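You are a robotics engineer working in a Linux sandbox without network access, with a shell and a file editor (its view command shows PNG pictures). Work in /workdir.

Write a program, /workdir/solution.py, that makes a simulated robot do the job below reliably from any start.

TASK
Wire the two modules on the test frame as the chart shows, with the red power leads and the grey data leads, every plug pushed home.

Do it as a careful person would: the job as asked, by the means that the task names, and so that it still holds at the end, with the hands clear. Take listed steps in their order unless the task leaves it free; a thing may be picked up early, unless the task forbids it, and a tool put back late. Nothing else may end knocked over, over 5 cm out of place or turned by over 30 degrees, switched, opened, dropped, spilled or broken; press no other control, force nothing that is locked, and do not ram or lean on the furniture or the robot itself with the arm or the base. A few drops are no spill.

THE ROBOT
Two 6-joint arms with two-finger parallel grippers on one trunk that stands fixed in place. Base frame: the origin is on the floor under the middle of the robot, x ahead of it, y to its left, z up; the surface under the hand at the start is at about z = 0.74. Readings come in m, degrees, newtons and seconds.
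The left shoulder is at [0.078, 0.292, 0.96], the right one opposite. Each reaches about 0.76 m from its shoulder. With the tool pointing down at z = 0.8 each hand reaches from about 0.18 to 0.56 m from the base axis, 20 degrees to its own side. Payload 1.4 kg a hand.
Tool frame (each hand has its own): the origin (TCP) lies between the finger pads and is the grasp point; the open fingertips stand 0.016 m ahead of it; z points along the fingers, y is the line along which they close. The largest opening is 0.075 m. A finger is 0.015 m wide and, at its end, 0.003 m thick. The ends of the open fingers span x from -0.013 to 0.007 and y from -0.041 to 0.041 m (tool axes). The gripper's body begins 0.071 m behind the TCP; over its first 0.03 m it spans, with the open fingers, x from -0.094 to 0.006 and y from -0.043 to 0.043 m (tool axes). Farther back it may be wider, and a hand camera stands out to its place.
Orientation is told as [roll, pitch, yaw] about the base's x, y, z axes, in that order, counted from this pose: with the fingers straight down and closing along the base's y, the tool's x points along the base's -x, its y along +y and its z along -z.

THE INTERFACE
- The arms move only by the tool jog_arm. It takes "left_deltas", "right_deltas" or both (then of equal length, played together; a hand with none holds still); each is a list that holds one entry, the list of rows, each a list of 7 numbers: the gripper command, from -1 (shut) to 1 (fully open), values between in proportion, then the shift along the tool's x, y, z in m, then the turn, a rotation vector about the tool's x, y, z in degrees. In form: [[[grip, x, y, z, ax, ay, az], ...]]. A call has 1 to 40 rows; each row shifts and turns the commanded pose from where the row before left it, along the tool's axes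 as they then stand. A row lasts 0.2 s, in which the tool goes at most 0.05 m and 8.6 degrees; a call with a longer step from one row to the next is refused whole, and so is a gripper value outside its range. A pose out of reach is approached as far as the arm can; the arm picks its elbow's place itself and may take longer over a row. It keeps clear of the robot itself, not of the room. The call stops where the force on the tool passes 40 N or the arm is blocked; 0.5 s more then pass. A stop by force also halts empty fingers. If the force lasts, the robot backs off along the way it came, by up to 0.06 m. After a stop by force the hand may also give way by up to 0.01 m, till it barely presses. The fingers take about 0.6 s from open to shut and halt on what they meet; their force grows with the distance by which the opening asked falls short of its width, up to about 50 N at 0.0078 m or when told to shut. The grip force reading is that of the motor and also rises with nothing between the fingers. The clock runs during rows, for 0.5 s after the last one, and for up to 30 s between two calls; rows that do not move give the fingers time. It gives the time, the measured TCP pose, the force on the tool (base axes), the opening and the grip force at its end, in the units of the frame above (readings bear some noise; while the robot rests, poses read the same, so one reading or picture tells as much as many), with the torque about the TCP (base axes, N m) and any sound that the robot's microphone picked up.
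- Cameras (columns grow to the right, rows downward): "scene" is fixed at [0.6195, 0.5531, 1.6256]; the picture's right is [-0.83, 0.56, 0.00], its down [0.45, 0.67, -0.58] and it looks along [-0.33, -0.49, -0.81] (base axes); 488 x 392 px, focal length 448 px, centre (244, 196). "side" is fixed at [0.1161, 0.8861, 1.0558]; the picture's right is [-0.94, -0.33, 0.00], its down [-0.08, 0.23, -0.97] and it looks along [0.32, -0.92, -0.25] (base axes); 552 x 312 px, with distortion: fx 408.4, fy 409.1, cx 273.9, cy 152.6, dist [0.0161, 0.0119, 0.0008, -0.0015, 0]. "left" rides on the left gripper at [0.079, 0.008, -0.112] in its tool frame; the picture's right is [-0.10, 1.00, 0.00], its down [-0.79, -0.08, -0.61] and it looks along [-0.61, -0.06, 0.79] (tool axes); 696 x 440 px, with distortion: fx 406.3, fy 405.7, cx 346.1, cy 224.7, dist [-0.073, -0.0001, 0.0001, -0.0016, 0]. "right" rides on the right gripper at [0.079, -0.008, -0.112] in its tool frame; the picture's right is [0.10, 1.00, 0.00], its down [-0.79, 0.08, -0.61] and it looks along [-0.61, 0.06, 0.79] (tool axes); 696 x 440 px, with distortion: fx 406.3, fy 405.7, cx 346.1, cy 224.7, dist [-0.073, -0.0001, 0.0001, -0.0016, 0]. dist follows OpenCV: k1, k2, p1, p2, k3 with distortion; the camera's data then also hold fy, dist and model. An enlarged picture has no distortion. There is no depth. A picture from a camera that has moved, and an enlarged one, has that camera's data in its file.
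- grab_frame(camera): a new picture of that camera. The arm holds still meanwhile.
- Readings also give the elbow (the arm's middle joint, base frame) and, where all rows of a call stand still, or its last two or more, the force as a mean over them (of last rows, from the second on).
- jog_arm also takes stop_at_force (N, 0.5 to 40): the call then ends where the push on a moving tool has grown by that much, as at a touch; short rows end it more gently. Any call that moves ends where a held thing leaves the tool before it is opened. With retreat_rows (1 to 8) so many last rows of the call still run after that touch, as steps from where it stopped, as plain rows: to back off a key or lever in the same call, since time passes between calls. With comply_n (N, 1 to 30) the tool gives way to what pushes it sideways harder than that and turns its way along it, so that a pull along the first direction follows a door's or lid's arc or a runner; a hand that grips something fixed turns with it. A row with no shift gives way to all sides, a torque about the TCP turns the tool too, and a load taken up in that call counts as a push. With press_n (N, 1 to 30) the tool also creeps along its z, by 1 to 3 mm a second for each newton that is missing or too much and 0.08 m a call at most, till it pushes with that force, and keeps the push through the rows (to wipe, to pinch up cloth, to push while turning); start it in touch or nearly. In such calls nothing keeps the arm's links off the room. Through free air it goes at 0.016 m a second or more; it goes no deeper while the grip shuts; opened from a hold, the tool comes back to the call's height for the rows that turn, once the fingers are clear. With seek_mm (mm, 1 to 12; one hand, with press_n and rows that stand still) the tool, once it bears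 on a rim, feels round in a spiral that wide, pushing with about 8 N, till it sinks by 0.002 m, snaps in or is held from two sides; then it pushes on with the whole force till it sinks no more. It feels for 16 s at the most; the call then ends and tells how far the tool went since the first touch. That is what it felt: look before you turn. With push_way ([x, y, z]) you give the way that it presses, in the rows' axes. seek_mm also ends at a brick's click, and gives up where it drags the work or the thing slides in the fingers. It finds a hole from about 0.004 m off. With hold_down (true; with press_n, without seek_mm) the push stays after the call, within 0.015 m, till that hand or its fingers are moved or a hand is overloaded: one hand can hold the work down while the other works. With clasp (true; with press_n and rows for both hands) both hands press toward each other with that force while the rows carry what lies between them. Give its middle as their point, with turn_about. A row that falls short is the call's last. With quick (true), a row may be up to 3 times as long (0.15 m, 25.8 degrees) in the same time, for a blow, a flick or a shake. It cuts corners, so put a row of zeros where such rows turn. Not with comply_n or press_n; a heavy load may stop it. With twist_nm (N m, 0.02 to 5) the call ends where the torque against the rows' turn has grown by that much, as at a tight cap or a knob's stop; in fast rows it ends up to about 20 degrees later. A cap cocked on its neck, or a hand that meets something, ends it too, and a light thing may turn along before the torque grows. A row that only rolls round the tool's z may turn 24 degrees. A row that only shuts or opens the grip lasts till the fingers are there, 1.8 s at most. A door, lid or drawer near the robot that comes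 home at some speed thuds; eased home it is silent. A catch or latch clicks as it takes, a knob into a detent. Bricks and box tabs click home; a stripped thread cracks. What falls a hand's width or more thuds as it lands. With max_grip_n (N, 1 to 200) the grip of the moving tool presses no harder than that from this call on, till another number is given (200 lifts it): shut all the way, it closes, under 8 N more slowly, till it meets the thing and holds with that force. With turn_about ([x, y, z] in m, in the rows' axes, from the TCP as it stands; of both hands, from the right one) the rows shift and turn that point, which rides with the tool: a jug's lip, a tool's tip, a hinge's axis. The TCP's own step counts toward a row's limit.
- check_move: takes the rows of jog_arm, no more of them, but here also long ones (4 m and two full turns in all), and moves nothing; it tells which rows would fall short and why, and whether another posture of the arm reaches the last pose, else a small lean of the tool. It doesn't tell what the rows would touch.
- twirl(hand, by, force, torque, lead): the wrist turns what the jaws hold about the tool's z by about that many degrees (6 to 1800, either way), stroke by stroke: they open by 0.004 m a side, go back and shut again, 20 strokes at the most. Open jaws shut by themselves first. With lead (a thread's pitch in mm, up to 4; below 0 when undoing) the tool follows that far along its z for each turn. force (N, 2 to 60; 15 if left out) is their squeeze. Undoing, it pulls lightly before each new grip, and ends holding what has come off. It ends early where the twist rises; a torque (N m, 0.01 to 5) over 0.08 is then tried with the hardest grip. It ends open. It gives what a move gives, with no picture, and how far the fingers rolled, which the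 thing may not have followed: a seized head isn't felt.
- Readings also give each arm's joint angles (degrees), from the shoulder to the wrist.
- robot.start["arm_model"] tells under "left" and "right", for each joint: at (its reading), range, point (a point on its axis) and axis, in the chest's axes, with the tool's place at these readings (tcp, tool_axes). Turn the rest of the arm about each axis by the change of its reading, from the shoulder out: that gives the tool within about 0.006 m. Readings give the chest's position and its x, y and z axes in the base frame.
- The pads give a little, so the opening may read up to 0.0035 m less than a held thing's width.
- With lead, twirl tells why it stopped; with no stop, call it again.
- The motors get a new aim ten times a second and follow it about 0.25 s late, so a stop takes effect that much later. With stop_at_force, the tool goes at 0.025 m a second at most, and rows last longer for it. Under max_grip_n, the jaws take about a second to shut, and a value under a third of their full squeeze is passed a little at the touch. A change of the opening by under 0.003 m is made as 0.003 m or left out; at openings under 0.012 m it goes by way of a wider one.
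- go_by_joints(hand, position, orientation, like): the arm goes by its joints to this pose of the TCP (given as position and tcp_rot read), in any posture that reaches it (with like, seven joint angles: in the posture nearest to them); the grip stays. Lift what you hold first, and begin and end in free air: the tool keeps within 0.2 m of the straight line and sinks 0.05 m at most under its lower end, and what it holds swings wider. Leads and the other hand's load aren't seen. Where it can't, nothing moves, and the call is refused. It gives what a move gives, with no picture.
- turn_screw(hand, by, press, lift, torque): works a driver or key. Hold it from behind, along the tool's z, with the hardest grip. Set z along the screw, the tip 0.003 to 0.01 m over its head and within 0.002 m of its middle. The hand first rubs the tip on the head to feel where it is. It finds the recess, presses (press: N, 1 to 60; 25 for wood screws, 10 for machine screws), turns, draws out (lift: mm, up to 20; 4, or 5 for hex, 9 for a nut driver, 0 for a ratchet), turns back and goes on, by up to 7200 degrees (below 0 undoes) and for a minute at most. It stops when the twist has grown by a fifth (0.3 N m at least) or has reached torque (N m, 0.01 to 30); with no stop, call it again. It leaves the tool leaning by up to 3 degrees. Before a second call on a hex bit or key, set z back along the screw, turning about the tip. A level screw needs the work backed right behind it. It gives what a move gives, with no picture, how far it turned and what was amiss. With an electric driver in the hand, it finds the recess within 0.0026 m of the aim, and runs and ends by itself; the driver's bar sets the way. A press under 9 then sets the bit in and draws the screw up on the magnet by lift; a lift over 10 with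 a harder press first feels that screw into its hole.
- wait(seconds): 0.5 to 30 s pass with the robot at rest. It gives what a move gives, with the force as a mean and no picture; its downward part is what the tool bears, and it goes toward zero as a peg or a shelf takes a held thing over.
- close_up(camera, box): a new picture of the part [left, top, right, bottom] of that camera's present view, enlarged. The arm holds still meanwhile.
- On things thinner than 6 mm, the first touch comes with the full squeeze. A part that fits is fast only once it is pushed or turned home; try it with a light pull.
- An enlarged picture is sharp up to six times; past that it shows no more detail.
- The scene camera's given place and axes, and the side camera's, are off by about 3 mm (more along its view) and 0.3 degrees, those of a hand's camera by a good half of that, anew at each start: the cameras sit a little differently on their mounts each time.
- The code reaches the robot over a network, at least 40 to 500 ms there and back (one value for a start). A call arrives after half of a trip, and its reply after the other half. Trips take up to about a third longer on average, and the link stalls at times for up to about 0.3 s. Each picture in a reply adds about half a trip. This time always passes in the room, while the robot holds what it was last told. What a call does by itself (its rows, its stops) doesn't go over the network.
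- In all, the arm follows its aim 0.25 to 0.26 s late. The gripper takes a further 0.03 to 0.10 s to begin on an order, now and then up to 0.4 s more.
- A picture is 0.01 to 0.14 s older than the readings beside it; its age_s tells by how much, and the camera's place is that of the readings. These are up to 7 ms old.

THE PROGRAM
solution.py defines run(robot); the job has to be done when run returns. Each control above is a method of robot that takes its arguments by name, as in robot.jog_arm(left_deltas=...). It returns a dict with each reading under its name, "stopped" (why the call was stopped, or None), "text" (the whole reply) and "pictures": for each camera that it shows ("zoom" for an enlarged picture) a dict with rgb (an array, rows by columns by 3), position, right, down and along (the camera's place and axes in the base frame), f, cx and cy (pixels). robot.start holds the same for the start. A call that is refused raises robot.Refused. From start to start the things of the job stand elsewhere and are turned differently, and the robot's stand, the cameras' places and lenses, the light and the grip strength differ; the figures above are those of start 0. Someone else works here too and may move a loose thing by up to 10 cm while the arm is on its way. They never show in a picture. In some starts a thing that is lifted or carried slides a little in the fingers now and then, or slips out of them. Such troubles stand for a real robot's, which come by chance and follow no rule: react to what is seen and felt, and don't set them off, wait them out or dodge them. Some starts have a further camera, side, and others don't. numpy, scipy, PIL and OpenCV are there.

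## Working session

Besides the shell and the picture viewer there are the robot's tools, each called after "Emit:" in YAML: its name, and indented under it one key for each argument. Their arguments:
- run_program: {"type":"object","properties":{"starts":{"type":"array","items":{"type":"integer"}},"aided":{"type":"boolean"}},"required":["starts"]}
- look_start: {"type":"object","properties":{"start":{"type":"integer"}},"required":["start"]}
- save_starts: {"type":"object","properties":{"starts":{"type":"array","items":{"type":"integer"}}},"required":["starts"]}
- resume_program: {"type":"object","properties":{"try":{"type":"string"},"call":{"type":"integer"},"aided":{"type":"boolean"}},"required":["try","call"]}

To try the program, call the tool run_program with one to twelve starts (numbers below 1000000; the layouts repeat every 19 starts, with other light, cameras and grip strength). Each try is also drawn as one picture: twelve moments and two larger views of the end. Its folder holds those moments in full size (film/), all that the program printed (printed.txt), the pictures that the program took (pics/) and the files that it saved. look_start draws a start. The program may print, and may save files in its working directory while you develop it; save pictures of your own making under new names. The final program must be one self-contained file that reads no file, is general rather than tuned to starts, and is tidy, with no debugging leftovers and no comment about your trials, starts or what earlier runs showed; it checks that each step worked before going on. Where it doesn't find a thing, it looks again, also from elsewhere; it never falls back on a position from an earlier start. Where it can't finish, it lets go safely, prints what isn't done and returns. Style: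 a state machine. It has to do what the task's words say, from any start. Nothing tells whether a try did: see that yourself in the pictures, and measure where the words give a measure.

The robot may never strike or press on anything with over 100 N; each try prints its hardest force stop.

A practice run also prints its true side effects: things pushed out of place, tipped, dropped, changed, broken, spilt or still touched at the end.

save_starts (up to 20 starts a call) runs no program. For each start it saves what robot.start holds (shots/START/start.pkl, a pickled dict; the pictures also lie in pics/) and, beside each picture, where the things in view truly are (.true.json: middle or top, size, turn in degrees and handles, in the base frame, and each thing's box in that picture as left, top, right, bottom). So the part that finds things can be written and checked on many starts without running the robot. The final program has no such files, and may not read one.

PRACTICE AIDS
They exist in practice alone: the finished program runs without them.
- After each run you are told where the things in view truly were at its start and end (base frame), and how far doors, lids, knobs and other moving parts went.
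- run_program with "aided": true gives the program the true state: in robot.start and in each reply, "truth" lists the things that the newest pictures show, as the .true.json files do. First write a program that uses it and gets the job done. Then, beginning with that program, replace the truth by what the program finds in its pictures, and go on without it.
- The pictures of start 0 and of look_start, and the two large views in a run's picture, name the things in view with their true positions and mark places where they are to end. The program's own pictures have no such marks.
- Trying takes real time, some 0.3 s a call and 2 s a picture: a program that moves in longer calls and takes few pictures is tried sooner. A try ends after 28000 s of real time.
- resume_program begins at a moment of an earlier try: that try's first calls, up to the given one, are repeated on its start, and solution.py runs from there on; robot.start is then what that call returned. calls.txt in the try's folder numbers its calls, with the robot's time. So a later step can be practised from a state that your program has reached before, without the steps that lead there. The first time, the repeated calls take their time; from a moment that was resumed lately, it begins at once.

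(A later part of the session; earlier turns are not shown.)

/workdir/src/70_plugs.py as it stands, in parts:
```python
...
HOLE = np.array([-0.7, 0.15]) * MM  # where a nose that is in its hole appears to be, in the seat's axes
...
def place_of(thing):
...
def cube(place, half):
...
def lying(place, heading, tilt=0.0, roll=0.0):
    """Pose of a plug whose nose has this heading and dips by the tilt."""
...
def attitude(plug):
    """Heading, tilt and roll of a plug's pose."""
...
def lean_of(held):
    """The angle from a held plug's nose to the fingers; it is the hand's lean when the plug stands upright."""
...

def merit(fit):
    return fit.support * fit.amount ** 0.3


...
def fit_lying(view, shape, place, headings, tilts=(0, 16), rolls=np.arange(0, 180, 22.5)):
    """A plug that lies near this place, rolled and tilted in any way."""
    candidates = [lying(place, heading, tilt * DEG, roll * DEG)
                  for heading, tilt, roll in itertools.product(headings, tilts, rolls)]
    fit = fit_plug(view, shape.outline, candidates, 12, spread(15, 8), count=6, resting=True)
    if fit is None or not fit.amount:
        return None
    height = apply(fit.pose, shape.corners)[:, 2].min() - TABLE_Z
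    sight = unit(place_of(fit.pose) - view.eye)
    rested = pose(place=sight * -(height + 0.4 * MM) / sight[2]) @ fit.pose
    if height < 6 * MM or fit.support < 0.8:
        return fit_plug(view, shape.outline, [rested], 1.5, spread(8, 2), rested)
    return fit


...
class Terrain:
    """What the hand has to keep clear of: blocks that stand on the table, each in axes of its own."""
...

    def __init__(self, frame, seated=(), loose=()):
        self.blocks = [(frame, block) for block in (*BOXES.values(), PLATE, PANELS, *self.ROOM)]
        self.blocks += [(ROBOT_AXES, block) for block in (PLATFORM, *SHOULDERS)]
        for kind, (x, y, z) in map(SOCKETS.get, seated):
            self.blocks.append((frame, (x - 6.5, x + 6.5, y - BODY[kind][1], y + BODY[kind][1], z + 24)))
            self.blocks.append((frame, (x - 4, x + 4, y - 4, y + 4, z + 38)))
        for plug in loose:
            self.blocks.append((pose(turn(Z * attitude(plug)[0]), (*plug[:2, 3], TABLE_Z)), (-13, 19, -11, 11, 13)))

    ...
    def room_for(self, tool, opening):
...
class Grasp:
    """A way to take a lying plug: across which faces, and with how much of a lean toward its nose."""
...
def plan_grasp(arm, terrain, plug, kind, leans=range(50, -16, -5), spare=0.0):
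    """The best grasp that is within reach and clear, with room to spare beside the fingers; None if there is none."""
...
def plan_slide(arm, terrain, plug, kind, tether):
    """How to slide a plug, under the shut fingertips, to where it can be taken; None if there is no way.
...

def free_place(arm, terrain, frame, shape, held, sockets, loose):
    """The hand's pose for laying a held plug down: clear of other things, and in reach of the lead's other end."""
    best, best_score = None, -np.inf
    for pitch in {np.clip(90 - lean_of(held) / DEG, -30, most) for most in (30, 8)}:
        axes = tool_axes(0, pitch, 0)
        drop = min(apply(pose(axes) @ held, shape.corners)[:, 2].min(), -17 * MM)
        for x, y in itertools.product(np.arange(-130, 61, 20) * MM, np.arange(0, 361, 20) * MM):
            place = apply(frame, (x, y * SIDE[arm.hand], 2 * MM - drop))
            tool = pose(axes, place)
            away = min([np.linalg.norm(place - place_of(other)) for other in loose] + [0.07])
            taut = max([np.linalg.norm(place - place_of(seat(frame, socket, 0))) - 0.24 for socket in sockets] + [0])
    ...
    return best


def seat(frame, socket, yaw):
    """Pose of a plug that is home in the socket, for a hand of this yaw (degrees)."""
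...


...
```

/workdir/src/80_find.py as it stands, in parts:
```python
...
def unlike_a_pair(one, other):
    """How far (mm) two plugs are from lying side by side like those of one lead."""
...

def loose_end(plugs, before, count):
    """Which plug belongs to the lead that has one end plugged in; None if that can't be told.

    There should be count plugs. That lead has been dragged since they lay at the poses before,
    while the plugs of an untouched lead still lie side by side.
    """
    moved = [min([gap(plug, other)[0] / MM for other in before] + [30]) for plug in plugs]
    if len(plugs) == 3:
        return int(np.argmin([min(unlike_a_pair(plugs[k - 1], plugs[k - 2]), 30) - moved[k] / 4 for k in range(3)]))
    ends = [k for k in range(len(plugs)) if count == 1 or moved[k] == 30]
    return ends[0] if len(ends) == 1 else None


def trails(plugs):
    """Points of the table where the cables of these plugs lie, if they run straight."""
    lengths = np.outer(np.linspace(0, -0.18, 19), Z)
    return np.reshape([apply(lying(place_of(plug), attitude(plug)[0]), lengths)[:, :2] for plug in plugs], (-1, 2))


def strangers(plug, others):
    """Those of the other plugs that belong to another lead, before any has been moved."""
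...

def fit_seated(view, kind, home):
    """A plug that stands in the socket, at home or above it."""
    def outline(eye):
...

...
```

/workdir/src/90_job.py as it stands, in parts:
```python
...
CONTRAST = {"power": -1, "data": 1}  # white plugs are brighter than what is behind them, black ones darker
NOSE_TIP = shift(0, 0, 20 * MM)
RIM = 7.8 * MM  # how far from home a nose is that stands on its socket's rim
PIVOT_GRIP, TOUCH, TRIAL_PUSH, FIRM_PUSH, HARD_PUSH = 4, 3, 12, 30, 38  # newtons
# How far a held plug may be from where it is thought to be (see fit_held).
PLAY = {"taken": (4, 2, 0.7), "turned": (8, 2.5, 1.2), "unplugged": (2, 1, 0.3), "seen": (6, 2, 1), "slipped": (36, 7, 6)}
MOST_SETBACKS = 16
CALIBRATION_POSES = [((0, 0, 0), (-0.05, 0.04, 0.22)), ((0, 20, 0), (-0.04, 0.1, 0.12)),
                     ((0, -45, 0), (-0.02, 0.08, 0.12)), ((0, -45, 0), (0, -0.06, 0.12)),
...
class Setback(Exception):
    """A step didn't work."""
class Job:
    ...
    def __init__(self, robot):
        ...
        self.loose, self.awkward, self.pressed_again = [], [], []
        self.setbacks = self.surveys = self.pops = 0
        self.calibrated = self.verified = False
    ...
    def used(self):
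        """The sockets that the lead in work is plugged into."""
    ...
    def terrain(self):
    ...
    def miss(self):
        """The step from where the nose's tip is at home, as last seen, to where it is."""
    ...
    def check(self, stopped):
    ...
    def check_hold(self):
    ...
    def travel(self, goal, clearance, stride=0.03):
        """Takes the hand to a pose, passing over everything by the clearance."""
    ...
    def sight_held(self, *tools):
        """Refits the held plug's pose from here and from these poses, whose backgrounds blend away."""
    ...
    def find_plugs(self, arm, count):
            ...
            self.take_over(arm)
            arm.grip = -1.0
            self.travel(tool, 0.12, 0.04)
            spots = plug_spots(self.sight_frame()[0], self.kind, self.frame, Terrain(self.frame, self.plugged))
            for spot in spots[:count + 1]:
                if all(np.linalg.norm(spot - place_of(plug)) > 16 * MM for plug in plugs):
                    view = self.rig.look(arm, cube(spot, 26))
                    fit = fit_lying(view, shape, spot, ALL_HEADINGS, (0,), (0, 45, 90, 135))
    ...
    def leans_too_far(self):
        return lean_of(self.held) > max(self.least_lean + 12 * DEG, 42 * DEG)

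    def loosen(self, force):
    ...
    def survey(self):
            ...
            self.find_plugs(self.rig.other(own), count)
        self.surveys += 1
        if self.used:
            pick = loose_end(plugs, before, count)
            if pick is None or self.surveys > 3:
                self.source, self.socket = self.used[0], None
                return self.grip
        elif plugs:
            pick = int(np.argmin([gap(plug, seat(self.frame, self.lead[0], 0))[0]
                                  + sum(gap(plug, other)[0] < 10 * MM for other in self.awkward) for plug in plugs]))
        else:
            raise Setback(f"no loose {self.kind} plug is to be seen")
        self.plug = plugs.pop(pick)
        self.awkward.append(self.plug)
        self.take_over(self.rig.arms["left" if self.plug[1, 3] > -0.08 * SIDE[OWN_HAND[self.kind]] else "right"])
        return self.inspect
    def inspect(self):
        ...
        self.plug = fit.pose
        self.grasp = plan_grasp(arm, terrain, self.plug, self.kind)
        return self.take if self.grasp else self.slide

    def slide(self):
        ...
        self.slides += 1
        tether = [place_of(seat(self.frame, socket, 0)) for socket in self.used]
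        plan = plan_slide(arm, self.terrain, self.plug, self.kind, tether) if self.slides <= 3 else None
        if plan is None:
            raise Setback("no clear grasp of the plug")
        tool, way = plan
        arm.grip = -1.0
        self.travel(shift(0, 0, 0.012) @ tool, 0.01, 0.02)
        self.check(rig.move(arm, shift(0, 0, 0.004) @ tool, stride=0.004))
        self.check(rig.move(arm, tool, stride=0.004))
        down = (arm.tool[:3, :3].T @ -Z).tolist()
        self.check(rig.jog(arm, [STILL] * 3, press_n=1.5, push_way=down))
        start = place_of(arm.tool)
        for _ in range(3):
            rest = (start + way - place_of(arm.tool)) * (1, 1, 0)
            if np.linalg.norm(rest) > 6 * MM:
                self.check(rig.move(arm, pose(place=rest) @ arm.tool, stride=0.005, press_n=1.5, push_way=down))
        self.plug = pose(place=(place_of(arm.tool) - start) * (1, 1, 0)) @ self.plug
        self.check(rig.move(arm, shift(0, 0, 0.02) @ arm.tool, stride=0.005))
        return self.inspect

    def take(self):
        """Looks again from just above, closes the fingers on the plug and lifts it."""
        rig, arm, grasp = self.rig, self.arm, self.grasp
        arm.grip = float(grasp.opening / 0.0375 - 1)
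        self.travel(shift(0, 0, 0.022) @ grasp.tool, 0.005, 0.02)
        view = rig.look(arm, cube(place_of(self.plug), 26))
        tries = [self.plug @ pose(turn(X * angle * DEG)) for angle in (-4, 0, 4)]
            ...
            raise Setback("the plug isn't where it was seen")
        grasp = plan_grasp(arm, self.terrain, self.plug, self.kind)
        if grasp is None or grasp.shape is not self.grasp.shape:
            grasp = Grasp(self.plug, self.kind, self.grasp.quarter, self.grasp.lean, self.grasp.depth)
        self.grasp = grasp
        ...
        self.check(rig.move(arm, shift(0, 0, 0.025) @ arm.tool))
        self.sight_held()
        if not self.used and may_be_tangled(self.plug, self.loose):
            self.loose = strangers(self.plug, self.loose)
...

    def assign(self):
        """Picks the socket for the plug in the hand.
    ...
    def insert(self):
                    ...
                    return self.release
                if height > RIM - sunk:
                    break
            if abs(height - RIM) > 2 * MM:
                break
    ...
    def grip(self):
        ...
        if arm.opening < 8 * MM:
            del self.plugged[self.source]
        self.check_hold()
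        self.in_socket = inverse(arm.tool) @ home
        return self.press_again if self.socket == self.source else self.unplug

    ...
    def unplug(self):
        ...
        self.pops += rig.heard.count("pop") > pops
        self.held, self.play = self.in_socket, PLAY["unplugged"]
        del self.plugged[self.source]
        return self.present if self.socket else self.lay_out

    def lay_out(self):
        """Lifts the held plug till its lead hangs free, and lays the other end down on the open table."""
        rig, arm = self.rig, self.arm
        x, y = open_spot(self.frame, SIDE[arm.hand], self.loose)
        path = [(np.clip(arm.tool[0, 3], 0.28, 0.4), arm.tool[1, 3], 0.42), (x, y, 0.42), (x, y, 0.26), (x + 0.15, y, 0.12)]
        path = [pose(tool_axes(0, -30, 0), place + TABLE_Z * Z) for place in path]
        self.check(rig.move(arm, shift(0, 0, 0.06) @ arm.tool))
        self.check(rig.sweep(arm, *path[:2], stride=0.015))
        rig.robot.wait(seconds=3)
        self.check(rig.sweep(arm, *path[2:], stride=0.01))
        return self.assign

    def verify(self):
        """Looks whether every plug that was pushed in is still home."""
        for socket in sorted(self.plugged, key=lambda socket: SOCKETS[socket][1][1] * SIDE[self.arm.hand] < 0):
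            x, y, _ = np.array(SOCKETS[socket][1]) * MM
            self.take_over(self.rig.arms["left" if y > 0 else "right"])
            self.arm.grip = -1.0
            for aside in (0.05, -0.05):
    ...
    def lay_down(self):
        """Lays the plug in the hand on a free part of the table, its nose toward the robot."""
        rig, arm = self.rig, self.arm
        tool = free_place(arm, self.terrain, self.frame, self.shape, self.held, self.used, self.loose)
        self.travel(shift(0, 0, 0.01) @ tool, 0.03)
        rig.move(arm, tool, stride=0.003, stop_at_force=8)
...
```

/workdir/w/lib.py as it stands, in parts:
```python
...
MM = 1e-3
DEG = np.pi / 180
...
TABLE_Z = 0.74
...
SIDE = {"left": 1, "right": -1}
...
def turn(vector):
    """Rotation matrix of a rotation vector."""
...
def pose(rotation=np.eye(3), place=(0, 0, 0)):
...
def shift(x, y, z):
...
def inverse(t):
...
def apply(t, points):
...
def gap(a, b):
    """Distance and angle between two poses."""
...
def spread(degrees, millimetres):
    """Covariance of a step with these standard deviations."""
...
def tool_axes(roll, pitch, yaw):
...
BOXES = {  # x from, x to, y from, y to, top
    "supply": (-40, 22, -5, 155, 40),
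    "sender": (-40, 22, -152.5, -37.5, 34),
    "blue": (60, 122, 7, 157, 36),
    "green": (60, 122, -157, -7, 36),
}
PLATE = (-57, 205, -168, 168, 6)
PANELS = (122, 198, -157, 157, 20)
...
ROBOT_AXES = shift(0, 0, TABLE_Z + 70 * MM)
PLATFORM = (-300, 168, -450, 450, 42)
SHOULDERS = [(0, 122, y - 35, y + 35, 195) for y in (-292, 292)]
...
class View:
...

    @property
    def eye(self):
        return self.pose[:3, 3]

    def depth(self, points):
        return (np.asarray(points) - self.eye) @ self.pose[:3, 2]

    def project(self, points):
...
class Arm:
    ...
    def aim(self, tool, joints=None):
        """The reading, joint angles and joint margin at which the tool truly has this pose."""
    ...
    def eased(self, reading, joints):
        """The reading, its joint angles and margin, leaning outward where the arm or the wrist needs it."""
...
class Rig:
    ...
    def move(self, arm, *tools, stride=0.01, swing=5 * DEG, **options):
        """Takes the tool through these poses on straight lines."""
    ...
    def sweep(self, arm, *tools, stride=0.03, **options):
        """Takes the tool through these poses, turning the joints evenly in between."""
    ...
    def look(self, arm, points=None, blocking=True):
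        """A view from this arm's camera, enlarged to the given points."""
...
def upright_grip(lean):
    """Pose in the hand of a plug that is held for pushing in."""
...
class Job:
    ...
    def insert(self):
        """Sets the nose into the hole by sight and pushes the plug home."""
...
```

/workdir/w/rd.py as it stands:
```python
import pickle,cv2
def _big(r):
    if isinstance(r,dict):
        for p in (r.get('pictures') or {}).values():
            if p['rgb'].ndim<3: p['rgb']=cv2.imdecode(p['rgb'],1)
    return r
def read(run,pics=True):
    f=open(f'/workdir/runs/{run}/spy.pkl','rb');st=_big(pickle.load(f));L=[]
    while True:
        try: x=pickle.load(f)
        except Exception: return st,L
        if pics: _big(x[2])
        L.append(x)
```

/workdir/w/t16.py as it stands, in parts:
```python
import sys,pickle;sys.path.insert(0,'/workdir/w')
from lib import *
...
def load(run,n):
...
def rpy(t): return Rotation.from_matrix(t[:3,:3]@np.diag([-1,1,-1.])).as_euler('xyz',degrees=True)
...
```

```bash
cd /workdir && python3 - <<'E'
def sub(p,a,b,n=1):
    s=open(p).read();assert s.count(a)>=1,(p,a);assert n==0 or s.count(a)==n,(p,a,s.count(a));open(p,'w').write(s.replace(a,b))
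def between(p,a,b,new):
    s=open(p).read();i=s.index(a);j=s.index(b,i);open(p,'w').write(s[:i]+new+s[j:])
F,P,J='src/80_find.py','src/70_plugs.py','src/90_job.py'
between(F,'def loose_end','def trails','''def loose_end(plugs, before, count):
    """Which plug belongs to the lead that has one end plugged in; None if that can't be told.

    There should be count plugs. That lead has been dragged since they lay at the poses before,
    while the plugs of an untouched lead lie where they were, or at least side by side.
    """
    moved = [k for k, plug in enumerate(plugs) if count == 1 or all(gap(plug, old)[0] > 12 * MM for old in before)]
    if len(moved) == 1 and (count == 1 or len(plugs) >= len(before) > 0):
        return moved[0]
    single = [k for k in range(3) if len(plugs) == 3 and unlike_a_pair(plugs[k - 1], plugs[k - 2]) < 10]
    return single[0] if len(single) == 1 else None


''')
between(F,'def trails','def fit_seated','''def crossing(plug, others):
    """The place where the plug's lead may lie across another one; None if it lies clear."""
    others = sorted(others, key=lambda other: unlike_a_pair(plug, other))
    if len(others) < 2:
        return None
    own = trails([plug, others[0]])
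    near = cdist(own, trails(others[1:])).min(1) < 12 * MM
    return own[near].mean(0) if near.any() else None


def open_spot(frame, side, loose):
    """A place on the table, on this side of the test frame and away from it and from the loose leads."""
    spots = np.array([(x, frame[1, 3] + side * y) for x in (0.28, 0.32) for y in (0.3, 0.33, 0.27, 0.36, 0.24, 0.39)])
    return spots[cdist(spots + (0.02, 0), trails(loose)).min(1, initial=0.07).argmax()]


''')
sub(P,'''def merit(fit):''','''def trails(plugs):
    """Points of the table where these plugs and their cables lie, if those run straight."""
    lengths = np.outer(np.linspace(0, -0.18, 19), Z)
    return np.reshape([apply(lying(place_of(plug), attitude(plug)[0]), lengths)[:, :2] for plug in plugs], (-1, 2))


def merit(fit):''')
sub(P,'shape.outline, candidates, 12, spread(15, 8)','shape.outline, candidates, 15, spread(15, 8)')
between(P,'def free_place','def seat(','''def free_place(arm, terrain, frame, shape, held, sockets, loose, liked):
    """The hand's pose for laying a held plug down: in the clear, in reach of its other end, and near a liked place."""
    best, best_score = None, -np.inf
    for pitch in {np.clip(90 - lean_of(held) / DEG, -30, most) for most in (30, 8)}:
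        axes = tool_axes(0, pitch, 0)
        drop = min(apply(pose(axes) @ held, shape.corners)[:, 2].min(), -17 * MM)
        for x, y in itertools.product(np.arange(-130, 141, 20) * MM, np.arange(0, 381, 20) * MM):
            place = apply(frame, (x, y * SIDE[arm.hand], 2 * MM - drop))
            tool = pose(axes, place)
            away = cdist(place[:2] + np.outer((0, 0.04, 0.08, 0.12), (1, 0)), trails(loose)).min(initial=0.05)
            taut = max([np.linalg.norm(place - place_of(seat(frame, socket, 0))) - 0.24 for socket in sockets] + [0])
            room = min(terrain.room_for(shift(0, 0, 0.04) @ tool, 0.075), 0.04)
            score = 2 * away - 4 * taut + room - 0.2 * np.linalg.norm(place[:2] - liked) + 0.001 * pitch
            if score > best_score and terrain.room_for(tool, 0.06) > 0 and arm.aim(tool)[2] > 3 * DEG:
                best, best_score = tool, score
    return best


''')
sub(P,'''        self.blocks = [(frame, block) for block in (*BOXES.values(), PLATE, PANELS, *self.ROOM)]
        self.blocks += [(ROBOT_AXES, block) for block in (PLATFORM, *SHOULDERS)]
''','''        self.blocks = [(ROBOT_AXES, block) for block in (PLATFORM, *SHOULDERS)]
        if frame is not None:
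            self.blocks += [(frame, block) for block in (*BOXES.values(), PLATE, PANELS, *self.ROOM)]
''')
sub(P,'def __init__(self, frame, seated=(), loose=()):','def __init__(self, frame=None, seated=(), loose=()):')
sub(J,'''NOSE_TIP = shift(0, 0, 20 * MM)
''','''NOSE_TIP = shift(0, 0, 20 * MM)
FORWARD, BACKWARD = np.eye(4), pose(turn(X * np.pi))  # which way round a plug is taken
''')
sub(J,'''        return lean_of(self.held) > max(self.least_lean + 12 * DEG, 42 * DEG)
''','''        """Whether the held plug can't be pushed in, as it would turn or the hand's camera meet the robot's body."""
        tool = seat(self.frame, self.socket, self.yaw) @ inverse(self.held)
        cramped = Terrain().room_for(tool, self.shape.width) < 0
        return lean_of(self.held) > max(self.least_lean + 12 * DEG, 0 if cramped else 42 * DEG)
''')
sub(J,'''            for spot in spots[:count + 1]:
                if all(np.linalg.norm(spot - place_of(plug)) > 16 * MM for plug in plugs):
                    view = self.rig.look(arm, cube(spot, 26))''','''            for spot in spots[:count + 2]:
                if all(np.linalg.norm(spot - place_of(plug)) > 20 * MM for plug in plugs):
                    view = self.rig.look(arm, cube(spot, 28))''')
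between(J,'''        self.surveys += 1
''','''        self.plug = plugs.pop(pick)''','''        self.surveys += 1
        if self.used:
            pick = loose_end(plugs, before, count)
            if pick is None or self.surveys > 3:
                return self.start_over
        elif plugs:
            pick = int(np.argmin([gap(plug, seat(self.frame, self.lead[0], 0))[0] + 0.3 * (plug[0, 2] > 0)
                                  + sum(gap(plug, other)[0] < 10 * MM for other in self.awkward) for plug in plugs]))
        else:
            raise Setback(f"no loose {self.kind} plug is to be seen")
''')
between(J,'''        self.grasp = plan_grasp(arm, terrain, self.plug, self.kind)
        return self.take''','''        arm.grip = -1.0
        self.travel(shift(0, 0, 0.012) @ tool''','''        tether = [place_of(seat(self.frame, socket, 0)) for socket in self.used]
        for self.way_round in (FORWARD,) if self.used else (FORWARD, BACKWARD):
            self.grasp = plan_grasp(arm, terrain, self.plug @ self.way_round, self.kind)
            if self.grasp:
                return self.take
            self.sliding = self.slides < 3 and plan_slide(arm, terrain, self.plug @ self.way_round, self.kind, tether)
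            if self.sliding:
                return self.slide
        if self.used:
            return self.start_over
        raise Setback("no clear grasp of the plug")

    def start_over(self):
        """Has the lead unplugged and laid out anew, as its loose end can't be told or taken."""
        self.source, self.socket, self.tangle = self.used[0], None, None
        self.fresh_starts += 1
        if self.fresh_starts > MOST_FRESH_STARTS:
            return self.finish
        return self.grip

    def slide(self):
        """Slides a hemmed-in plug out into the open under the shut fingertips, pressing harder after failures."""
        rig, arm = self.rig, self.arm
        self.slides += 1
        (tool, way), force = self.sliding, min(TOUCH + self.surveys - 1, 2 * TOUCH)
''')
sub(J,'press_n=1.5','press_n=force',2)
sub(J,'''        self.plug = plugs.pop(pick)
''','''        self.plug = plugs.pop(pick)
        self.tangle = None if self.used else crossing(self.plug, plugs)
''')
sub(J,'''        grasp = plan_grasp(arm, self.terrain, self.plug, self.kind)
        if grasp is None or grasp.shape is not self.grasp.shape:
            grasp = Grasp(self.plug, self.kind,''','''        grasp = plan_grasp(arm, self.terrain, self.plug @ self.way_round, self.kind)
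        if grasp is None or grasp.shape is not self.grasp.shape:
            grasp = Grasp(self.plug @ self.way_round, self.kind,''')
between(J,'''        self.sight_held()
        if not self.used and may''','''    def assign''','''        if self.way_round is BACKWARD:
            return self.lay_out
        self.sight_held()
        return self.assign if self.tangle is None else self.lay_out

''')
sub(J,'''                if height > RIM - sunk:
                    break
''','''                if height > RIM - sunk or (np.abs(self.miss[3:5] - HOLE) > 2 * MM).any():
                    break
''')
sub(J,'''            del self.plugged[self.source]
        self.check_hold()
''','''            del self.plugged[self.source]
            self.loose = []
        self.check_hold()
''')
sub(J,'''        self.held, self.play = self.in_socket, PLAY["unplugged"]
''','''        self.held, self.play, self.way_round = self.in_socket, PLAY["unplugged"], FORWARD
''')
between(J,'    def lay_out','    def verify','''    def lay_out(self):
        """Lifts the held plug till its lead hangs free, and lays the other end down on the open table.

        A lead that lies across another one is drawn straight up from there, so that the other one stays.
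        """
        rig, arm = self.rig, self.arm
        x, y = open_spot(self.frame, SIDE[arm.hand], self.loose)
        start, top = (arm.tool[:2, 3], (x, y)) if self.tangle is None else (self.tangle, self.tangle)
        path = [(min(start[0], 0.55), start[1], 0.2), (min(top[0], 0.5), top[1], HANG), (x, y, HANG),
                (x, y, 0.28), (x + 0.15, y, 0.12)]
        path = [pose(tool_axes(0, -30, 0), place + TABLE_Z * Z) for place in path]
        self.check(rig.move(arm, shift(0, 0, 0.05) @ arm.tool))
        self.check(rig.sweep(arm, *path[:3], stride=0.015))
        rig.robot.wait(seconds=3)
        self.check(rig.sweep(arm, *path[3:], stride=0.01))
        return self.assign if self.way_round is FORWARD else self.lay_down

''')
sub(J,'''        tool = free_place(arm, self.terrain, self.frame, self.shape, self.held, self.used, self.loose)
''','''        liked = (0.3 if self.way_round is FORWARD else 0.5, arm.tool[1, 3])
        tool = free_place(arm, self.terrain, self.frame, self.shape, self.held, self.used, self.loose, liked)
''')
sub(J,'''Lays the plug in the hand on a free part of the table, its nose toward the robot.''','''Lays the plug in the hand on a free part of the table.''')
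sub(J,'MOST_SETBACKS = 16\n','HANG = 0.5  # the height over the table from which a lead hangs free\nMOST_SETBACKS, MOST_FRESH_STARTS = 16, 8\n')
sub(J,'self.setbacks = self.surveys = self.pops = 0','self.setbacks = self.fresh_starts = self.surveys = self.pops = 0')
E
grep -n "way_round is\|way_round" src/90_job.py
```

```text
349:        for self.way_round in (FORWARD,) if self.used else (FORWARD, BACKWARD):
350:            self.grasp = plan_grasp(arm, terrain, self.plug @ self.way_round, self.kind)
353:            self.sliding = self.slides < 3 and plan_slide(arm, terrain, self.plug @ self.way_round, self.kind, tether)
402:        grasp = plan_grasp(arm, self.terrain, self.plug @ self.way_round, self.kind)
404:            grasp = Grasp(self.plug @ self.way_round, self.kind, self.grasp.quarter, self.grasp.lean, self.grasp.depth)
413:        if self.way_round is BACKWARD:
555:        self.held, self.play, self.way_round = self.in_socket, PLAY["unplugged"], FORWARD
574:        return self.assign if self.way_round is FORWARD else self.lay_down
610:        liked = (0.3 if self.way_round is FORWARD else 0.5, arm.tool[1, 3])
```

```bash
cd /workdir && cat > w/ed.py <<'E'
def sub(p,a,b,n=1):
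    s=open(p).read();assert s.count(a)>=1,(p,a);assert n==0 or s.count(a)==n,(p,a,s.count(a));open(p,'w').write(s.replace(a,b))
def between(p,a,b,new):
    s=open(p).read();i=s.index(a);j=s.index(b,i);open(p,'w').write(s[:i]+new+s[j:])
B,S,V,A,R,G,P,F,J=['/workdir/src/'+n+'.py' for n in '10_base 20_shapes 30_view 40_arm 50_rig 60_sight 70_plugs 80_find 90_job'.split()]
E
python3 - <<'E'
import sys;sys.path.insert(0,'/workdir/w')
from ed import *
sub(J,'FORWARD, BACKWARD = np.eye(4), pose(turn(X * np.pi))  # which way round a plug is taken\n','END_FOR_END = pose(turn(X * np.pi))\n')
sub(J,'for self.way_round in (FORWARD,) if self.used else (FORWARD, BACKWARD):','for self.backward in (False,) if self.used else (False, True):')
sub(J,'self.plug @ self.way_round','self.target',4)
sub(J,'if self.way_round is BACKWARD:','if self.backward:')
sub(J,'self.held, self.play, self.way_round = self.in_socket, PLAY["unplugged"], FORWARD','self.held, self.play, self.backward = self.in_socket, PLAY["unplugged"], False')
sub(J,'self.assign if self.way_round is FORWARD else self.lay_down','self.lay_down if self.backward else self.assign')
sub(J,'(0.3 if self.way_round is FORWARD else 0.5, arm','(0.5 if self.backward else 0.3, arm')
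sub(J,'''    @property
    def nose(self):''','''    @property
    def target(self):
        """The pose of the plug to be taken; end for end, if the hand can only take it backward."""
        return self.plug @ END_FOR_END if self.backward else self.plug

    @property
    def nose(self):''')
sub(J,'''        x, y = open_spot(self.frame, SIDE[arm.hand], self.loose)
        start, top = (arm.tool[:2, 3], (x, y)) if self.tangle is None else (self.tangle, self.tangle)
''','''        tangled = self.tangle is not None
        x, y = open_spot(self.frame, SIDE[arm.hand], by_likeness(self.plug, self.loose)[1:] if tangled else self.loose)
        start, top = (self.tangle, self.tangle) if tangled else (arm.tool[:2, 3], (x, y))
''')
between(F,'def crossing','    if len(others) < 2','''def by_likeness(plug, others):
    """The other plugs, beginning with the one that is likeliest to be the other end of this one's lead."""
    return sorted(others, key=lambda other: unlike_a_pair(plug, other))


def crossing(plug, others):
    """The place where the plug's lead may lie across another one; None if it lies clear."""
    others = by_likeness(plug, others)
''')
E
cat w/x0.py; grep -n "slide\|inspect" w/dev.py | cut -c1-150; EXTRA=w/x0.py w/b; python3 -c "import solution"; cat > w/t66.py <<'E'
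import sys;sys.path.insert(0,'/workdir/w')
from t16 import *
for run,n,hand in (('051_start70',35,'right'),('051_start58',209,'left')):
    _,d,A=load(run,n);a=A[hand];s=SIDE[hand]
    for p in ((0.55,0.25,0.2),(0.5,0.25,0.5),(0.5,0.1,0.5),(0.5,0.45,0.5),(0.28,0.3,0.5),(0.28,0.15,0.5),(0.28,0.46,0.5),(0.32,0.46,0.5),(0.28,0.3,0.28),(0.47,0.46,0.12)):
        t=pose(tool_axes(0,-30,0),(p[0],p[1]*s,p[2]+TABLE_Z));r,j,m=a.eased(a.aim(t)[0],a.rest);print(p,rpy(r),j/DEG,round(m/DEG))
_,d,A=load('051_start66',180)
for lean in range(20,40,2): print(lean,Terrain().room_for(seat(d['frame'],'A',0)@inverse(upright_grip(lean*DEG)),0.02)*1e3,end='; ')
print(d['frame'][:3,3]*1e3)
E
python3 w/t66.py
```

```text
LIMIT=1100
33:_wrap('plan_slide',lambda r,t,*a:log('  slide',r and (r[1]*1e3,Rotation.from_matrix(r[0][:3,:3]@np.diag([-1,1,-1.])).as_euler('xyz',degrees=True)),
52:        elif name in('pivot','present','lay_down','finish','slide','lay_out','press_again'): note('%s%d'%({'pivot':'pv','present':'pr'}.get(name,na
73:_method(Job,'inspect',after=lambda s,r:note('%s(%.0f,%.0f,h%.0f,t%.0f,r%.0f)q%dl%d'%(s.kind[0],*_fr(s.plug[:3,3])[:2],wrapped(attitude(s.plug)[0]-n
(0.55, 0.25, 0.2) [  0.9 -33.6  -0.7] [ 6.8 31.6 75.  39.9 93.2  6.3] 33
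(0.5, 0.25, 0.5) [  9.3 -63.6  -7.2] [ 7.  13.2 44.4 58.5 93.4  6.3] 2
(0.5, 0.1, 0.5) [ 42.2 -64.1 -32.8] [ 27.2  12.9  52.   44.6 103.9  23. ] 10
(0.5, 0.45, 0.5) [-26.5 -63.9  20.2] [-21.3  14.7  46.6  52.4  78.6 -17.3] 5
(0.28, 0.3, 0.5) [ -0.3 -53.2   0. ] [ -2.  -17.9  62.7  82.1  88.7  -1.2] 6
(0.28, 0.15, 0.5) [ 23.4 -49.6 -15.4] [ 41.6 -10.3  57.9  82.2 111.6  35.8] 6
(0.28, 0.46, 0.5) [-25.4 -49.3  16.3] [-44.4  -9.5  59.5  79.8  67.2 -38.2] 8
(0.32, 0.46, 0.5) [-20.4 -49.3  13. ] [-37.9  -1.   50.2  81.3  70.6 -32.5] 7
(0.28, 0.3, 0.28) [  0.3 -33.3  -0.4] [ -1.1 -28.4 118.7  56.4  89.3  -0.6] 32
(0.47, 0.46, 0.12) [ -1.5 -32.9   0.6] [-23.1  26.3 102.   20.6  78.7 -20.1] 60
(0.55, 0.25, 0.2) [  2.1 -36.1  -2.5] [ 7.6 26.9 81.2 36.  95.1  4.2] 39
(0.5, 0.25, 0.5) [ -4.2 -65.6   2.6] [ 9.5  8.1 51.3 55.1 96.8  5.1] 9
(0.5, 0.1, 0.5) [-33.6 -63.6  25.2] [ 30.4  16.   43.4  53.4 107.6  22.7] 1
(0.5, 0.45, 0.5) [ 35.7 -63.5 -28. ] [-20.6   8.8  54.1  48.7  80.7 -19.8] 12
(0.28, 0.3, 0.5) [  4.8 -54.4  -4.2] [  2.1 -20.   63.2  82.4  93.   -1.2] 6
(0.28, 0.15, 0.5) [-25.2 -51.6  15.7] [ 48.3 -12.3  60.4  80.9 116.8  38.7] 7
(0.28, 0.46, 0.5) [ 31.7 -46.9 -21.1] [-46.7 -11.8  60.1  80.5  67.8 -43. ] 8
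(0.32, 0.46, 0.5) [ 27.  -48.  -18.3] [-39.3  -4.5  53.   80.4  71.5 -36.5] 8
(0.28, 0.3, 0.28) [  2.9 -35.3  -2.9] [  1.1 -32.3 119.   57.8  91.9  -1.4] 30
(0.47, 0.46, 0.12) [  6.  -34.5  -4.6] [-24.1  21.8 107.3  17.3  79.7 -23.7] 65
20 15.92572964160614; 22 10.887892470779072; 24 7.31954950741536; 26 4.975272306140766; 28 2.814391466865999; 30 0.8395396900356502; 32 -1.974627811053253; 34 -7.768380513664091; 36 -13.350494338528392; 38 -15.005497627710525; [323.6  -8.3 740. ]
```

```bash
cd /workdir && python3 - <<'E'
import sys;sys.path.insert(0,'/workdir/w')
from ed import *
sub(J,'self.shape.width) < 0\n','self.shape.width) < 6 * MM\n')
sub('/workdir/w/dev.py',"'lay_out','press_again')","'lay_out','press_again','start_over')")
E
EXTRA=w/x0.py w/b; python3 -c "import solution"
```

```text
(no output)
```

Emit:
run_program:
  starts: [58,60,66,70,73,68]
  aided: true

```text
start 58: the program ran to its end; ended at 1604 s after 1101 calls; force stops 0; side effects: tw red0 a is still touched; tw red0 is still touched; tw grey0 is still touched; picture: runs/052_start58/film.png
truly, at the start (base frame, m): red power lead middle [0.401, 0.383, 0.744]; power plug middle [0.306, 0.449, 0.746], turned -116.0 degrees; power plug middle [0.288, 0.411, 0.746], turned -113.0 degrees; red power lead middle [0.427, 0.318, 0.744]; power plug middle [0.315, 0.286, 0.746], turned -66.0 degrees; power plug middle [0.334, 0.25, 0.746], turned -62.0 degrees; grey data lead middle [0.308, -0.136, 0.745]; data plug middle [0.212, -0.069, 0.746], turned -95.0 degrees; data plug middle [0.208, -0.111, 0.746], turned -95.0 degrees; grey data lead middle [0.311, -0.211, 0.743]; data plug middle [0.192, -0.219, 0.746], turned -55.0 degrees; data plug middle [0.215, -0.254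, 0.746], turned -55.0 degrees; wiring chart middle [0.66, 0.105, 0.873], turned -79.0 degrees; relay middle [0.305, 0.545, 0.752], turned -89.0 degrees
truly, at the end (base frame, m): red power lead middle [0.491, 0.181, 0.807]; power plug middle [0.423, 0.122, 0.791], turned 91.0 degrees; power plug middle [0.397, 0.278, 0.748], turned 52.0 degrees; red power lead middle [0.417, 0.051, 0.808]; power plug middle [0.422, -0.042, 0.789], turned -89.0 degrees; power plug middle [0.322, 0.067, 0.793], turned -90.0 degrees; grey data lead middle [0.406, 0.018, 0.793]; data plug middle [0.422, -0.09, 0.789], turned -91.0 degrees; data plug middle [0.422, 0.17, 0.789], turned -91.0 degrees; grey data lead middle [0.312, -0.219, 0.743]; data plug middle [0.192, -0.219, 0.746], turned -62.0 degrees; data plug middle [0.215, -0.254, 0.746], turned -56.0 degrees; wiring chart middle [0.66, 0.105, 0.873], turned -79.0 degrees; relay middle [0.305, 0.545, 0.752], turned -89.0 degrees
Setback: the plug can't be turned in the hand
Setback: the plug can't be turned in the hand
Setback: the plug can't be turned in the hand
Setback: stopped in row 3 (right hand): the held thing left the tool; the commanded pose is now the measured one
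Setback: the plug can't be turned in the hand
Setback: the plug isn't where it was seen
Setback: the plug isn't where it was seen

start 60: the program ran to its end; ended at 1016 s after 632 calls; force stops 1, the hardest at 40 N; side effects: none; picture: runs/052_start60/film.png
truly, at the start (base frame, m): red power lead middle [0.33, 0.305, 0.743]; power plug middle [0.219, 0.343, 0.746], turned -102.0 degrees; power plug middle [0.215, 0.301, 0.746], turned -97.0 degrees; red power lead middle [0.293, 0.18, 0.743]; power plug middle [0.18, 0.186, 0.746], turned -84.0 degrees; power plug middle [0.18, 0.141, 0.746], turned -74.0 degrees; grey data lead middle [0.453, -0.263, 0.743]; data plug middle [0.338, -0.245, 0.746], turned -89.0 degrees; data plug middle [0.339, -0.287, 0.746], turned -89.0 degrees; grey data lead middle [0.48, -0.396, 0.743]; data plug middle [0.364, -0.398, 0.746], turned -79.0 degrees; data plug middle [0.373, -0.439, 0.746], turned -79.0 degrees; relay middle [0.305, 0.495, 0.752], turned -89.0 degrees; wiring chart middle [0.692, -0.092, 0.873], turned -98.0 degrees; fuse middle [0.225, 0.545, 0.752], turned -87.0 degrees; receiver card middle [0.305, 0.57, 0.749], turned -94.0 degrees
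truly, at the end (base frame, m): red power lead middle [0.405, 0.131, 0.881]; power plug middle [0.322, 0.113, 0.793], turned -91.0 degrees; power plug middle [0.422, 0.072, 0.789], turned -89.0 degrees; red power lead middle [0.422, -0.014, 0.809]; power plug middle [0.422, -0.092, 0.789], turned -88.0 degrees; power plug middle [0.322, 0.017, 0.793], turned -89.0 degrees; grey data lead middle [0.457, -0.012, 0.81]; data plug middle [0.422, -0.14, 0.789], turned -89.0 degrees; data plug middle [0.422, 0.119, 0.789], turned -91.0 degrees; grey data lead middle [0.422, -0.069, 0.835]; data plug middle [0.322, -0.131, 0.787], turned -90.0 degrees; data plug middle [0.422, -0.044, 0.789], turned -90.0 degrees; relay middle [0.305, 0.495, 0.752], turned -89.0 degrees; fuse middle [0.225, 0.545, 0.752], turned -87.0 degrees; receiver card middle [0.305, 0.57, 0.749], turned -94.0 degrees; fuse middle [0.225, 0.6, 0.752], turned -91.0 degrees
Setback: the plug in the hand can't be made out
Setback: the plug isn't where it was seen
All leads are plugged in.

start 66: the program ran to its end; ended at 921 s after 650 calls; force stops 0; side effects: none; picture: runs/052_start66/film.png
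truly, at the start (base frame, m): red power lead middle [0.353, 0.358, 0.743]; power plug middle [0.239, 0.335, 0.746], turned -68.0 degrees; power plug middle [0.255, 0.296, 0.746], turned -68.0 degrees; red power lead middle [0.283, 0.173, 0.745]; power plug middle [0.218, 0.141, 0.746], turned -111.0 degrees; power plug middle [0.203, 0.101, 0.746], turned -111.0 degrees; grey data lead middle [0.363, -0.203, 0.743]; data plug middle [0.262, -0.242, 0.746], turned -65.0 degrees; grey data lead middle [0.481, -0.403, 0.743]; data plug middle [0.383, -0.341, 0.746], turned -112.0 degrees; data plug middle [0.368, -0.38, 0.746], turned -112.0 degrees; wiring chart middle [0.676, 0.027, 0.873], turned -84.0 degrees; relay middle [0.305, 0.495, 0.752], turned -89.0 degrees
truly, at the end (base frame, m): red power lead middle [0.403, 0.131, 0.882]; power plug middle [0.322, 0.113, 0.793], turned -90.0 degrees; power plug middle [0.422, 0.072, 0.789], turned -90.0 degrees; red power lead middle [0.425, -0.001, 0.818]; power plug middle [0.422, -0.092, 0.789], turned -91.0 degrees; power plug middle [0.322, 0.017, 0.793], turned -90.0 degrees; grey data lead middle [0.456, -0.01, 0.816]; data plug middle [0.422, -0.14, 0.789], turned -89.0 degrees; data plug middle [0.422, 0.12, 0.789], turned -91.0 degrees; grey data lead middle [0.422, -0.063, 0.832]; data plug middle [0.323, -0.131, 0.787], turned -90.0 degrees; data plug middle [0.422, -0.044, 0.789], turned -90.0 degrees; relay middle [0.305, 0.495, 0.752], turned -89.0 degrees; hub board middle [0.385, 0.575, 0.75], turned -87.0 degrees; power supply middle [0.475, 0.575, 0.755], turned -87.0 degrees
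All leads are plugged in.

start 70: the program ran to its end; ended at 1661 s after 1019 calls; force stops 2, the hardest at 49 N; side effects: none; picture: runs/052_start70/film.png
truly, at the start (base frame, m): red power lead middle [0.51, 0.302, 0.743]; power plug middle [0.431, 0.388, 0.746], turned -127.0 degrees; power plug middle [0.406, 0.354, 0.746], turned -127.0 degrees; red power lead middle [0.404, 0.216, 0.743]; power plug middle [0.288, 0.221, 0.746], turned -82.0 degrees; power plug middle [0.294, 0.18, 0.746], turned -82.0 degrees; grey data lead middle [0.61, -0.258, 0.746]; data plug middle [0.502, -0.219, 0.747], turned -96.0 degrees; data plug middle [0.492, -0.266, 0.747], turned -99.0 degrees; grey data lead middle [0.59, -0.276, 0.744]; data plug middle [0.48, -0.316, 0.746], turned -58.0 degrees; data plug middle [0.503, -0.351, 0.746], turned -61.0 degrees; relay middle [0.405, 0.495, 0.752], turned -89.0 degrees; wiring chart middle [0.777, 0.095, 0.873], turned -78.0 degrees
truly, at the end (base frame, m): red power lead middle [0.498, 0.121, 0.89]; power plug middle [0.422, 0.113, 0.793], turned -90.0 degrees; power plug middle [0.522, 0.072, 0.789], turned -90.0 degrees; red power lead middle [0.522, -0.035, 0.797]; power plug middle [0.522, -0.092, 0.789], turned 92.0 degrees; power plug middle [0.422, 0.017, 0.793], turned -90.0 degrees; grey data lead middle [0.508, -0.028, 0.802]; data plug middle [0.522, -0.14, 0.789], turned -91.0 degrees; data plug middle [0.522, 0.12, 0.789], turned -91.0 degrees; grey data lead middle [0.521, -0.092, 0.816]; data plug middle [0.422, -0.131, 0.787], turned -89.0 degrees; data plug middle [0.522, -0.044, 0.789], turned 91.0 degrees; relay middle [0.405, 0.495, 0.752], turned -89.0 degrees
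Setback: the plug isn't where it was seen
Setback: the plug isn't where it was seen
Setback: the plug isn't where it was seen
Setback: no view of the plug
Setback: no view of the plug
Setback: no view of the plug
All leads are plugged in.

start 73: the program ran to its end; ended at 1114 s after 647 calls; force stops 0; side effects: none; picture: runs/052_start73/film.png
truly, at the start (base frame, m): red power lead middle [0.36, 0.154, 0.743]; power plug middle [0.262, 0.217, 0.746], turned -113.0 degrees; power plug middle [0.246, 0.178, 0.746], turned -113.0 degrees; red power lead middle [0.341, 0.09, 0.745]; power plug middle [0.24, 0.049, 0.746], turned -69.0 degrees; power plug middle [0.255, 0.01, 0.746], turned -69.0 degrees; grey data lead middle [0.383, -0.34, 0.743]; data plug middle [0.271, -0.31, 0.746], turned -95.0 degrees; data plug middle [0.268, -0.352, 0.746], turned -95.0 degrees; grey data lead middle [0.431, -0.473, 0.743]; data plug middle [0.317, -0.452, 0.746], turned -90.0 degrees; data plug middle [0.317, -0.494, 0.746], turned -90.0 degrees; wiring chart middle [0.695, 0.027, 0.873], turned -83.0 degrees; relay middle [0.355, 0.395, 0.752], turned -89.0 degrees
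truly, at the end (base frame, m): red power lead middle [0.455, 0.042, 0.854]; power plug middle [0.472, -0.028, 0.789], turned -89.0 degrees; power plug middle [0.373, 0.013, 0.793], turned -90.0 degrees; red power lead middle [0.472, -0.112, 0.8]; power plug middle [0.472, -0.192, 0.789], turned -89.0 degrees; power plug middle [0.372, -0.083, 0.793], turned -91.0 degrees; grey data lead middle [0.507, -0.111, 0.81]; data plug middle [0.473, -0.24, 0.789], turned -90.0 degrees; data plug middle [0.472, 0.02, 0.789], turned -91.0 degrees; grey data lead middle [0.45, -0.137, 0.811]; data plug middle [0.372, -0.231, 0.787], turned -89.0 degrees; data plug middle [0.472, -0.144, 0.789], turned -90.0 degrees; fuse middle [0.275, 0.445, 0.752], turned -87.0 degrees; relay middle [0.355, 0.395, 0.752], turned -89.0 degrees; fuse middle [0.275, 0.5, 0.752], turned -91.0 degrees; receiver card middle [0.355, 0.47, 0.749], turned -94.0 degrees
Setback: stopped in row 6 (left hand): the held thing left the tool; the commanded pose is now the measured one
All leads are plugged in.

start 68: the program ran to its end; ended at 1011 s after 662 calls; force stops 0; side effects: none; picture: runs/052_start68/film.png
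truly, at the start (base frame, m): red power lead middle [0.379, 0.304, 0.743]; power plug middle [0.299, 0.387, 0.746], turned -126.0 degrees; power plug middle [0.274, 0.353, 0.746], turned -126.0 degrees; red power lead middle [0.37, 0.237, 0.747]; power plug middle [0.275, 0.292, 0.746], turned -119.0 degrees; power plug middle [0.254, 0.256, 0.746], turned -119.0 degrees; grey data lead middle [0.479, -0.168, 0.745]; data plug middle [0.363, -0.165, 0.746], turned -77.0 degrees; data plug middle [0.372, -0.206, 0.746], turned -77.0 degrees; grey data lead middle [0.449, -0.222, 0.743]; data plug middle [0.346, -0.274, 0.746], turned -53.0 degrees; data plug middle [0.371, -0.308, 0.746], turned -53.0 degrees; relay middle [0.355, 0.545, 0.752], turned -89.0 degrees; wiring chart middle [0.731, 0.155, 0.873], turned -89.0 degrees
truly, at the end (base frame, m): red power lead middle [0.455, 0.18, 0.882]; power plug middle [0.372, 0.163, 0.793], turned -91.0 degrees; power plug middle [0.472, 0.122, 0.789], turned -89.0 degrees; red power lead middle [0.473, 0.03, 0.806]; power plug middle [0.472, -0.042, 0.789], turned -89.0 degrees; power plug middle [0.373, 0.067, 0.793], turned -90.0 degrees; grey data lead middle [0.459, 0.019, 0.801]; data plug middle [0.472, -0.09, 0.789], turned -91.0 degrees; data plug middle [0.472, 0.17, 0.789], turned -91.0 degrees; grey data lead middle [0.468, -0.01, 0.825]; data plug middle [0.373, -0.081, 0.787], turned -90.0 degrees; data plug middle [0.471, 0.006, 0.79], turned -90.0 degrees; relay middle [0.355, 0.545, 0.752], turned -89.0 degrees; hub board middle [0.435, 0.625, 0.75], turned -87.0 degrees
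All leads are plugged in.
```

```bash
cd /workdir; w/s 052 58 70 | cut -c1-300;  w/s 052 60 73 68 | grep '!!\|lay_out\|slide\|None\|==' | cut -c1-300
```

```text
== 052_start58
32 S d(-110,-109,h-5,t4,r-1)q0l15 H80(9,13) lay_out56 pv62 pr81 H26(-5,18) t4.4 * F-0.1 OK:green OUT
109 S d(33,-337,h57,t1,r1)q0l35 H59(5,17) pv130 pr145 H30(-6,18) pv152 pr163 H30(-7,19) pv170 pr181 H30(-7,19) pv188 !!188:can't be turned in the hand!! lay_down191
195 S d(-82,-103,h-6,t43,r-1)q0l50 H52(-0,19) pv221 pr235 H25(-7,20) pv242 pr253 H26(-6,20) pv260 pr271 H27(-6,20) pv278 !!278:can't be turned in the hand!! lay_down281
285 S d(-93,-103,h-2,t22,r-1)q0l35 H57(6,17) pv306 pr320 H31(1,21) pv327 pr339 H30(0,21) pv346 pr358 H28(0,21) pv365 !!365:can't be turned in the hand!! lay_down368
372 S start_over423
423 G <pop> lay_out430 pr435 H19(-3,12) t6.6 * F-0.1 OK:green OUT
459 S d(28,-316,h84,t17,r3)q0l50 !!479:row 3 (right hand): the held thing left the tool; the comma!!
482 S d(17,-321,h79,t19,r2)q0l50 H43(0,18) pv503 pr516 H25(-7,19) pv523 pr534 H28(-7,20) pv541 pr552 H29(-8,21) pv559 !!559:can't be turned in the hand!! lay_down562
566 S d(-92,-92,h8,t12,r9)q0l20 H67(6,14) pv587 pr603 H18(-4,19) t2.6 * F-0.3 OK:X
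627 G <pop> pr634 H22(-3,12) t6.4 * F-0.3 OK:blue IN
660 S p(12,209,h28,t-3,r-0)q0l30 H56(5,18) lay_out676 pv682 pr697 H16(-3,23) t4.5 * F0.4 OK:A
723 S start_over733
733 G <pop> lay_out740 pr745 H22(-2,12) t4.2 * F-0.2 OK:A
769 S start_over806
806 G <pop> lay_out813 pr818 H21(-2,11) t4.5 * F-0.0 OK:A
844 S start_over854
854 G <pop> lay_out861 pr866 H19(-2,12) t4.6 * F0.1 OK:A
894 S p(41,394,h-69,t3,r3)q0l-5 H95(10,10) pv911 pr933 H26(-6,19) t4.1 * F-0.3 OK:green 5 V
963 G <pop> pr969 H19(-1,12) t6.3 * F-0.2 OK:C
997 S p(35,321,h-5,t-8,r-0)q9l99 slide1004 !!1014:isn't where it was seen!!
1018 S p(37,341,h-31,t-2,r0)q9l99 slide1025 !!1034:isn't where it was seen!!
1038 S p(45,351,h-36,t2,r0)q9l99 slide1045 p(60,366,h-49,t-2,r180)q2l30 H56(4,17) pv1061 pr1076 H20(-5,21) (-2.9,0.1) LIMIT END1101
== 052_start70
32 S d(81,-209,h-6,t2,r-0)q0l5 H85(9,11) lay_out48 pv54 pr74 H10(-4,18) f6.7 t5.0 * F-0.2 OK:green OUT
100 S start_over109
109 G <pop> lay_out116 pr121 H21(-3,13) t6.5 F6.2 H3.5 * H-1.8 OK:green OUT
151 S start_over175
175 G <pop> lay_out182 pr187 H19(-3,12) t4.5 * F-0.4 OK:green OUT
211 S d(-56,-285,h14,t4,r-0)q0l35 H65(4,18) pv241 pr257 H24(-7,19) t4.7 * F0.0 OK:X
283 G <pop> pr290 H20(-5,14) f6.8 t6.5 * F-0.3 OK:blue IN
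316 S p(-127,190,h8,t2,r-0)q0l15 H80(7,15) pv335 pr353 H13(-4,22) t4.6 * F-0.1 OK:A
379 S p(-39,213,h-14,t-3,r31)q9l99 slide387 !!395:isn't where it was seen!!
399 S p(-39,213,h-14,t-3,r31)q9l99 slide407 !!415:isn't where it was seen!!
419 S p(-39,213,h-14,t-3,r31)q9l99 slide427 !!435:isn't where it was seen!!
439 S start_over445
445 G <pop> lay_out451 pr456 H20(-3,11) t3.8 * F-0.2 OK:A
480 S p(-62,320,h-53,t-2,r90)q3l30 H53(2,16) pv495 pr510 H13(-7,16) t6.6 * F-0.4 OK:C
538 G <pop> pr545 H19(-3,11) t6.4 * F-0.1 OK:green 5 V
569 G <pop> pr576 H19(-3,11) t4.8 pr599 H22(-3,12) t4.7 * F-0.2 OK:C
627 S p(-16,365,h-37,t-2,r0)q0l30 H55(5,18) pv641 pr656 H18(-3,21) t4.5 * F-0.3 OK:blue 5 V
688 S p(84,254,h-43,t3,r0)q0l10 H81(10,15) pv709 pr727 H12(-1,23) t6.6 * F-0.0 OK:A
753 S d(33,-247,h-32,t1,r0)q0l25 H66(7,17) pv784 pr800 H30(-5,19) t3.9 * F0.1 OK:Y
824 S !!842:no view of the plug!!
845 S !!863:no view of the plug!!
866 S !!884:no view of the plug!!
887 S start_over905
905 G <pop> lay_out911 pr916 H20(-4,11) t3.8 * F-0.2 OK:Y
948 S d(-43,-331,h57,t1,r11)q0l30 H54(2,16) pv961 pr976 H16(-5,18) t6.3 * F-0.2 OK:green IN
1000 V green OUT=0.2 green 5 V=0.2 Y=0.5 green IN=0.4 blue IN=0.2 C=0.5 blue 5 V=0.4 A=0.3 finish1017 END1018
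== 052_start60
148 S p(-142,151,h16,t-1,r0)q0l10 !!170:in the hand can't be made out!! lay_down173
238 S p(-27,181,h-4,t14,r-0)q9l99 slide251 !!259:isn't where it was seen!!
== 052_start73
166 S p(-117,119,h21,t2,r-1)q0l5 H86(8,14) lay_out191 pv197 pr217 H17(-5,23) t6.4 * F-0.5 OK:A
370 S p(-126,288,h-23,t-3,r0)q0l25 H61(6,17) pv391 !!392:row 6 (left hand): the held thing left the tool; the comman!!
== 052_start68
32 S d(-8,-206,h12,t2,r0)q0l15 H78(8,13) lay_out48 pv54 pr72 H13(-3,16) t4.2 * F-0.1 OK:green OUT
583 V green OUT=0.6 green 5 V=0.6 Y=0.9 green IN=None green IN=None
620 V blue IN=0.8 C=1.3 blue 5 V=0.7 A=0.7 green OUT=None green OUT=None
```

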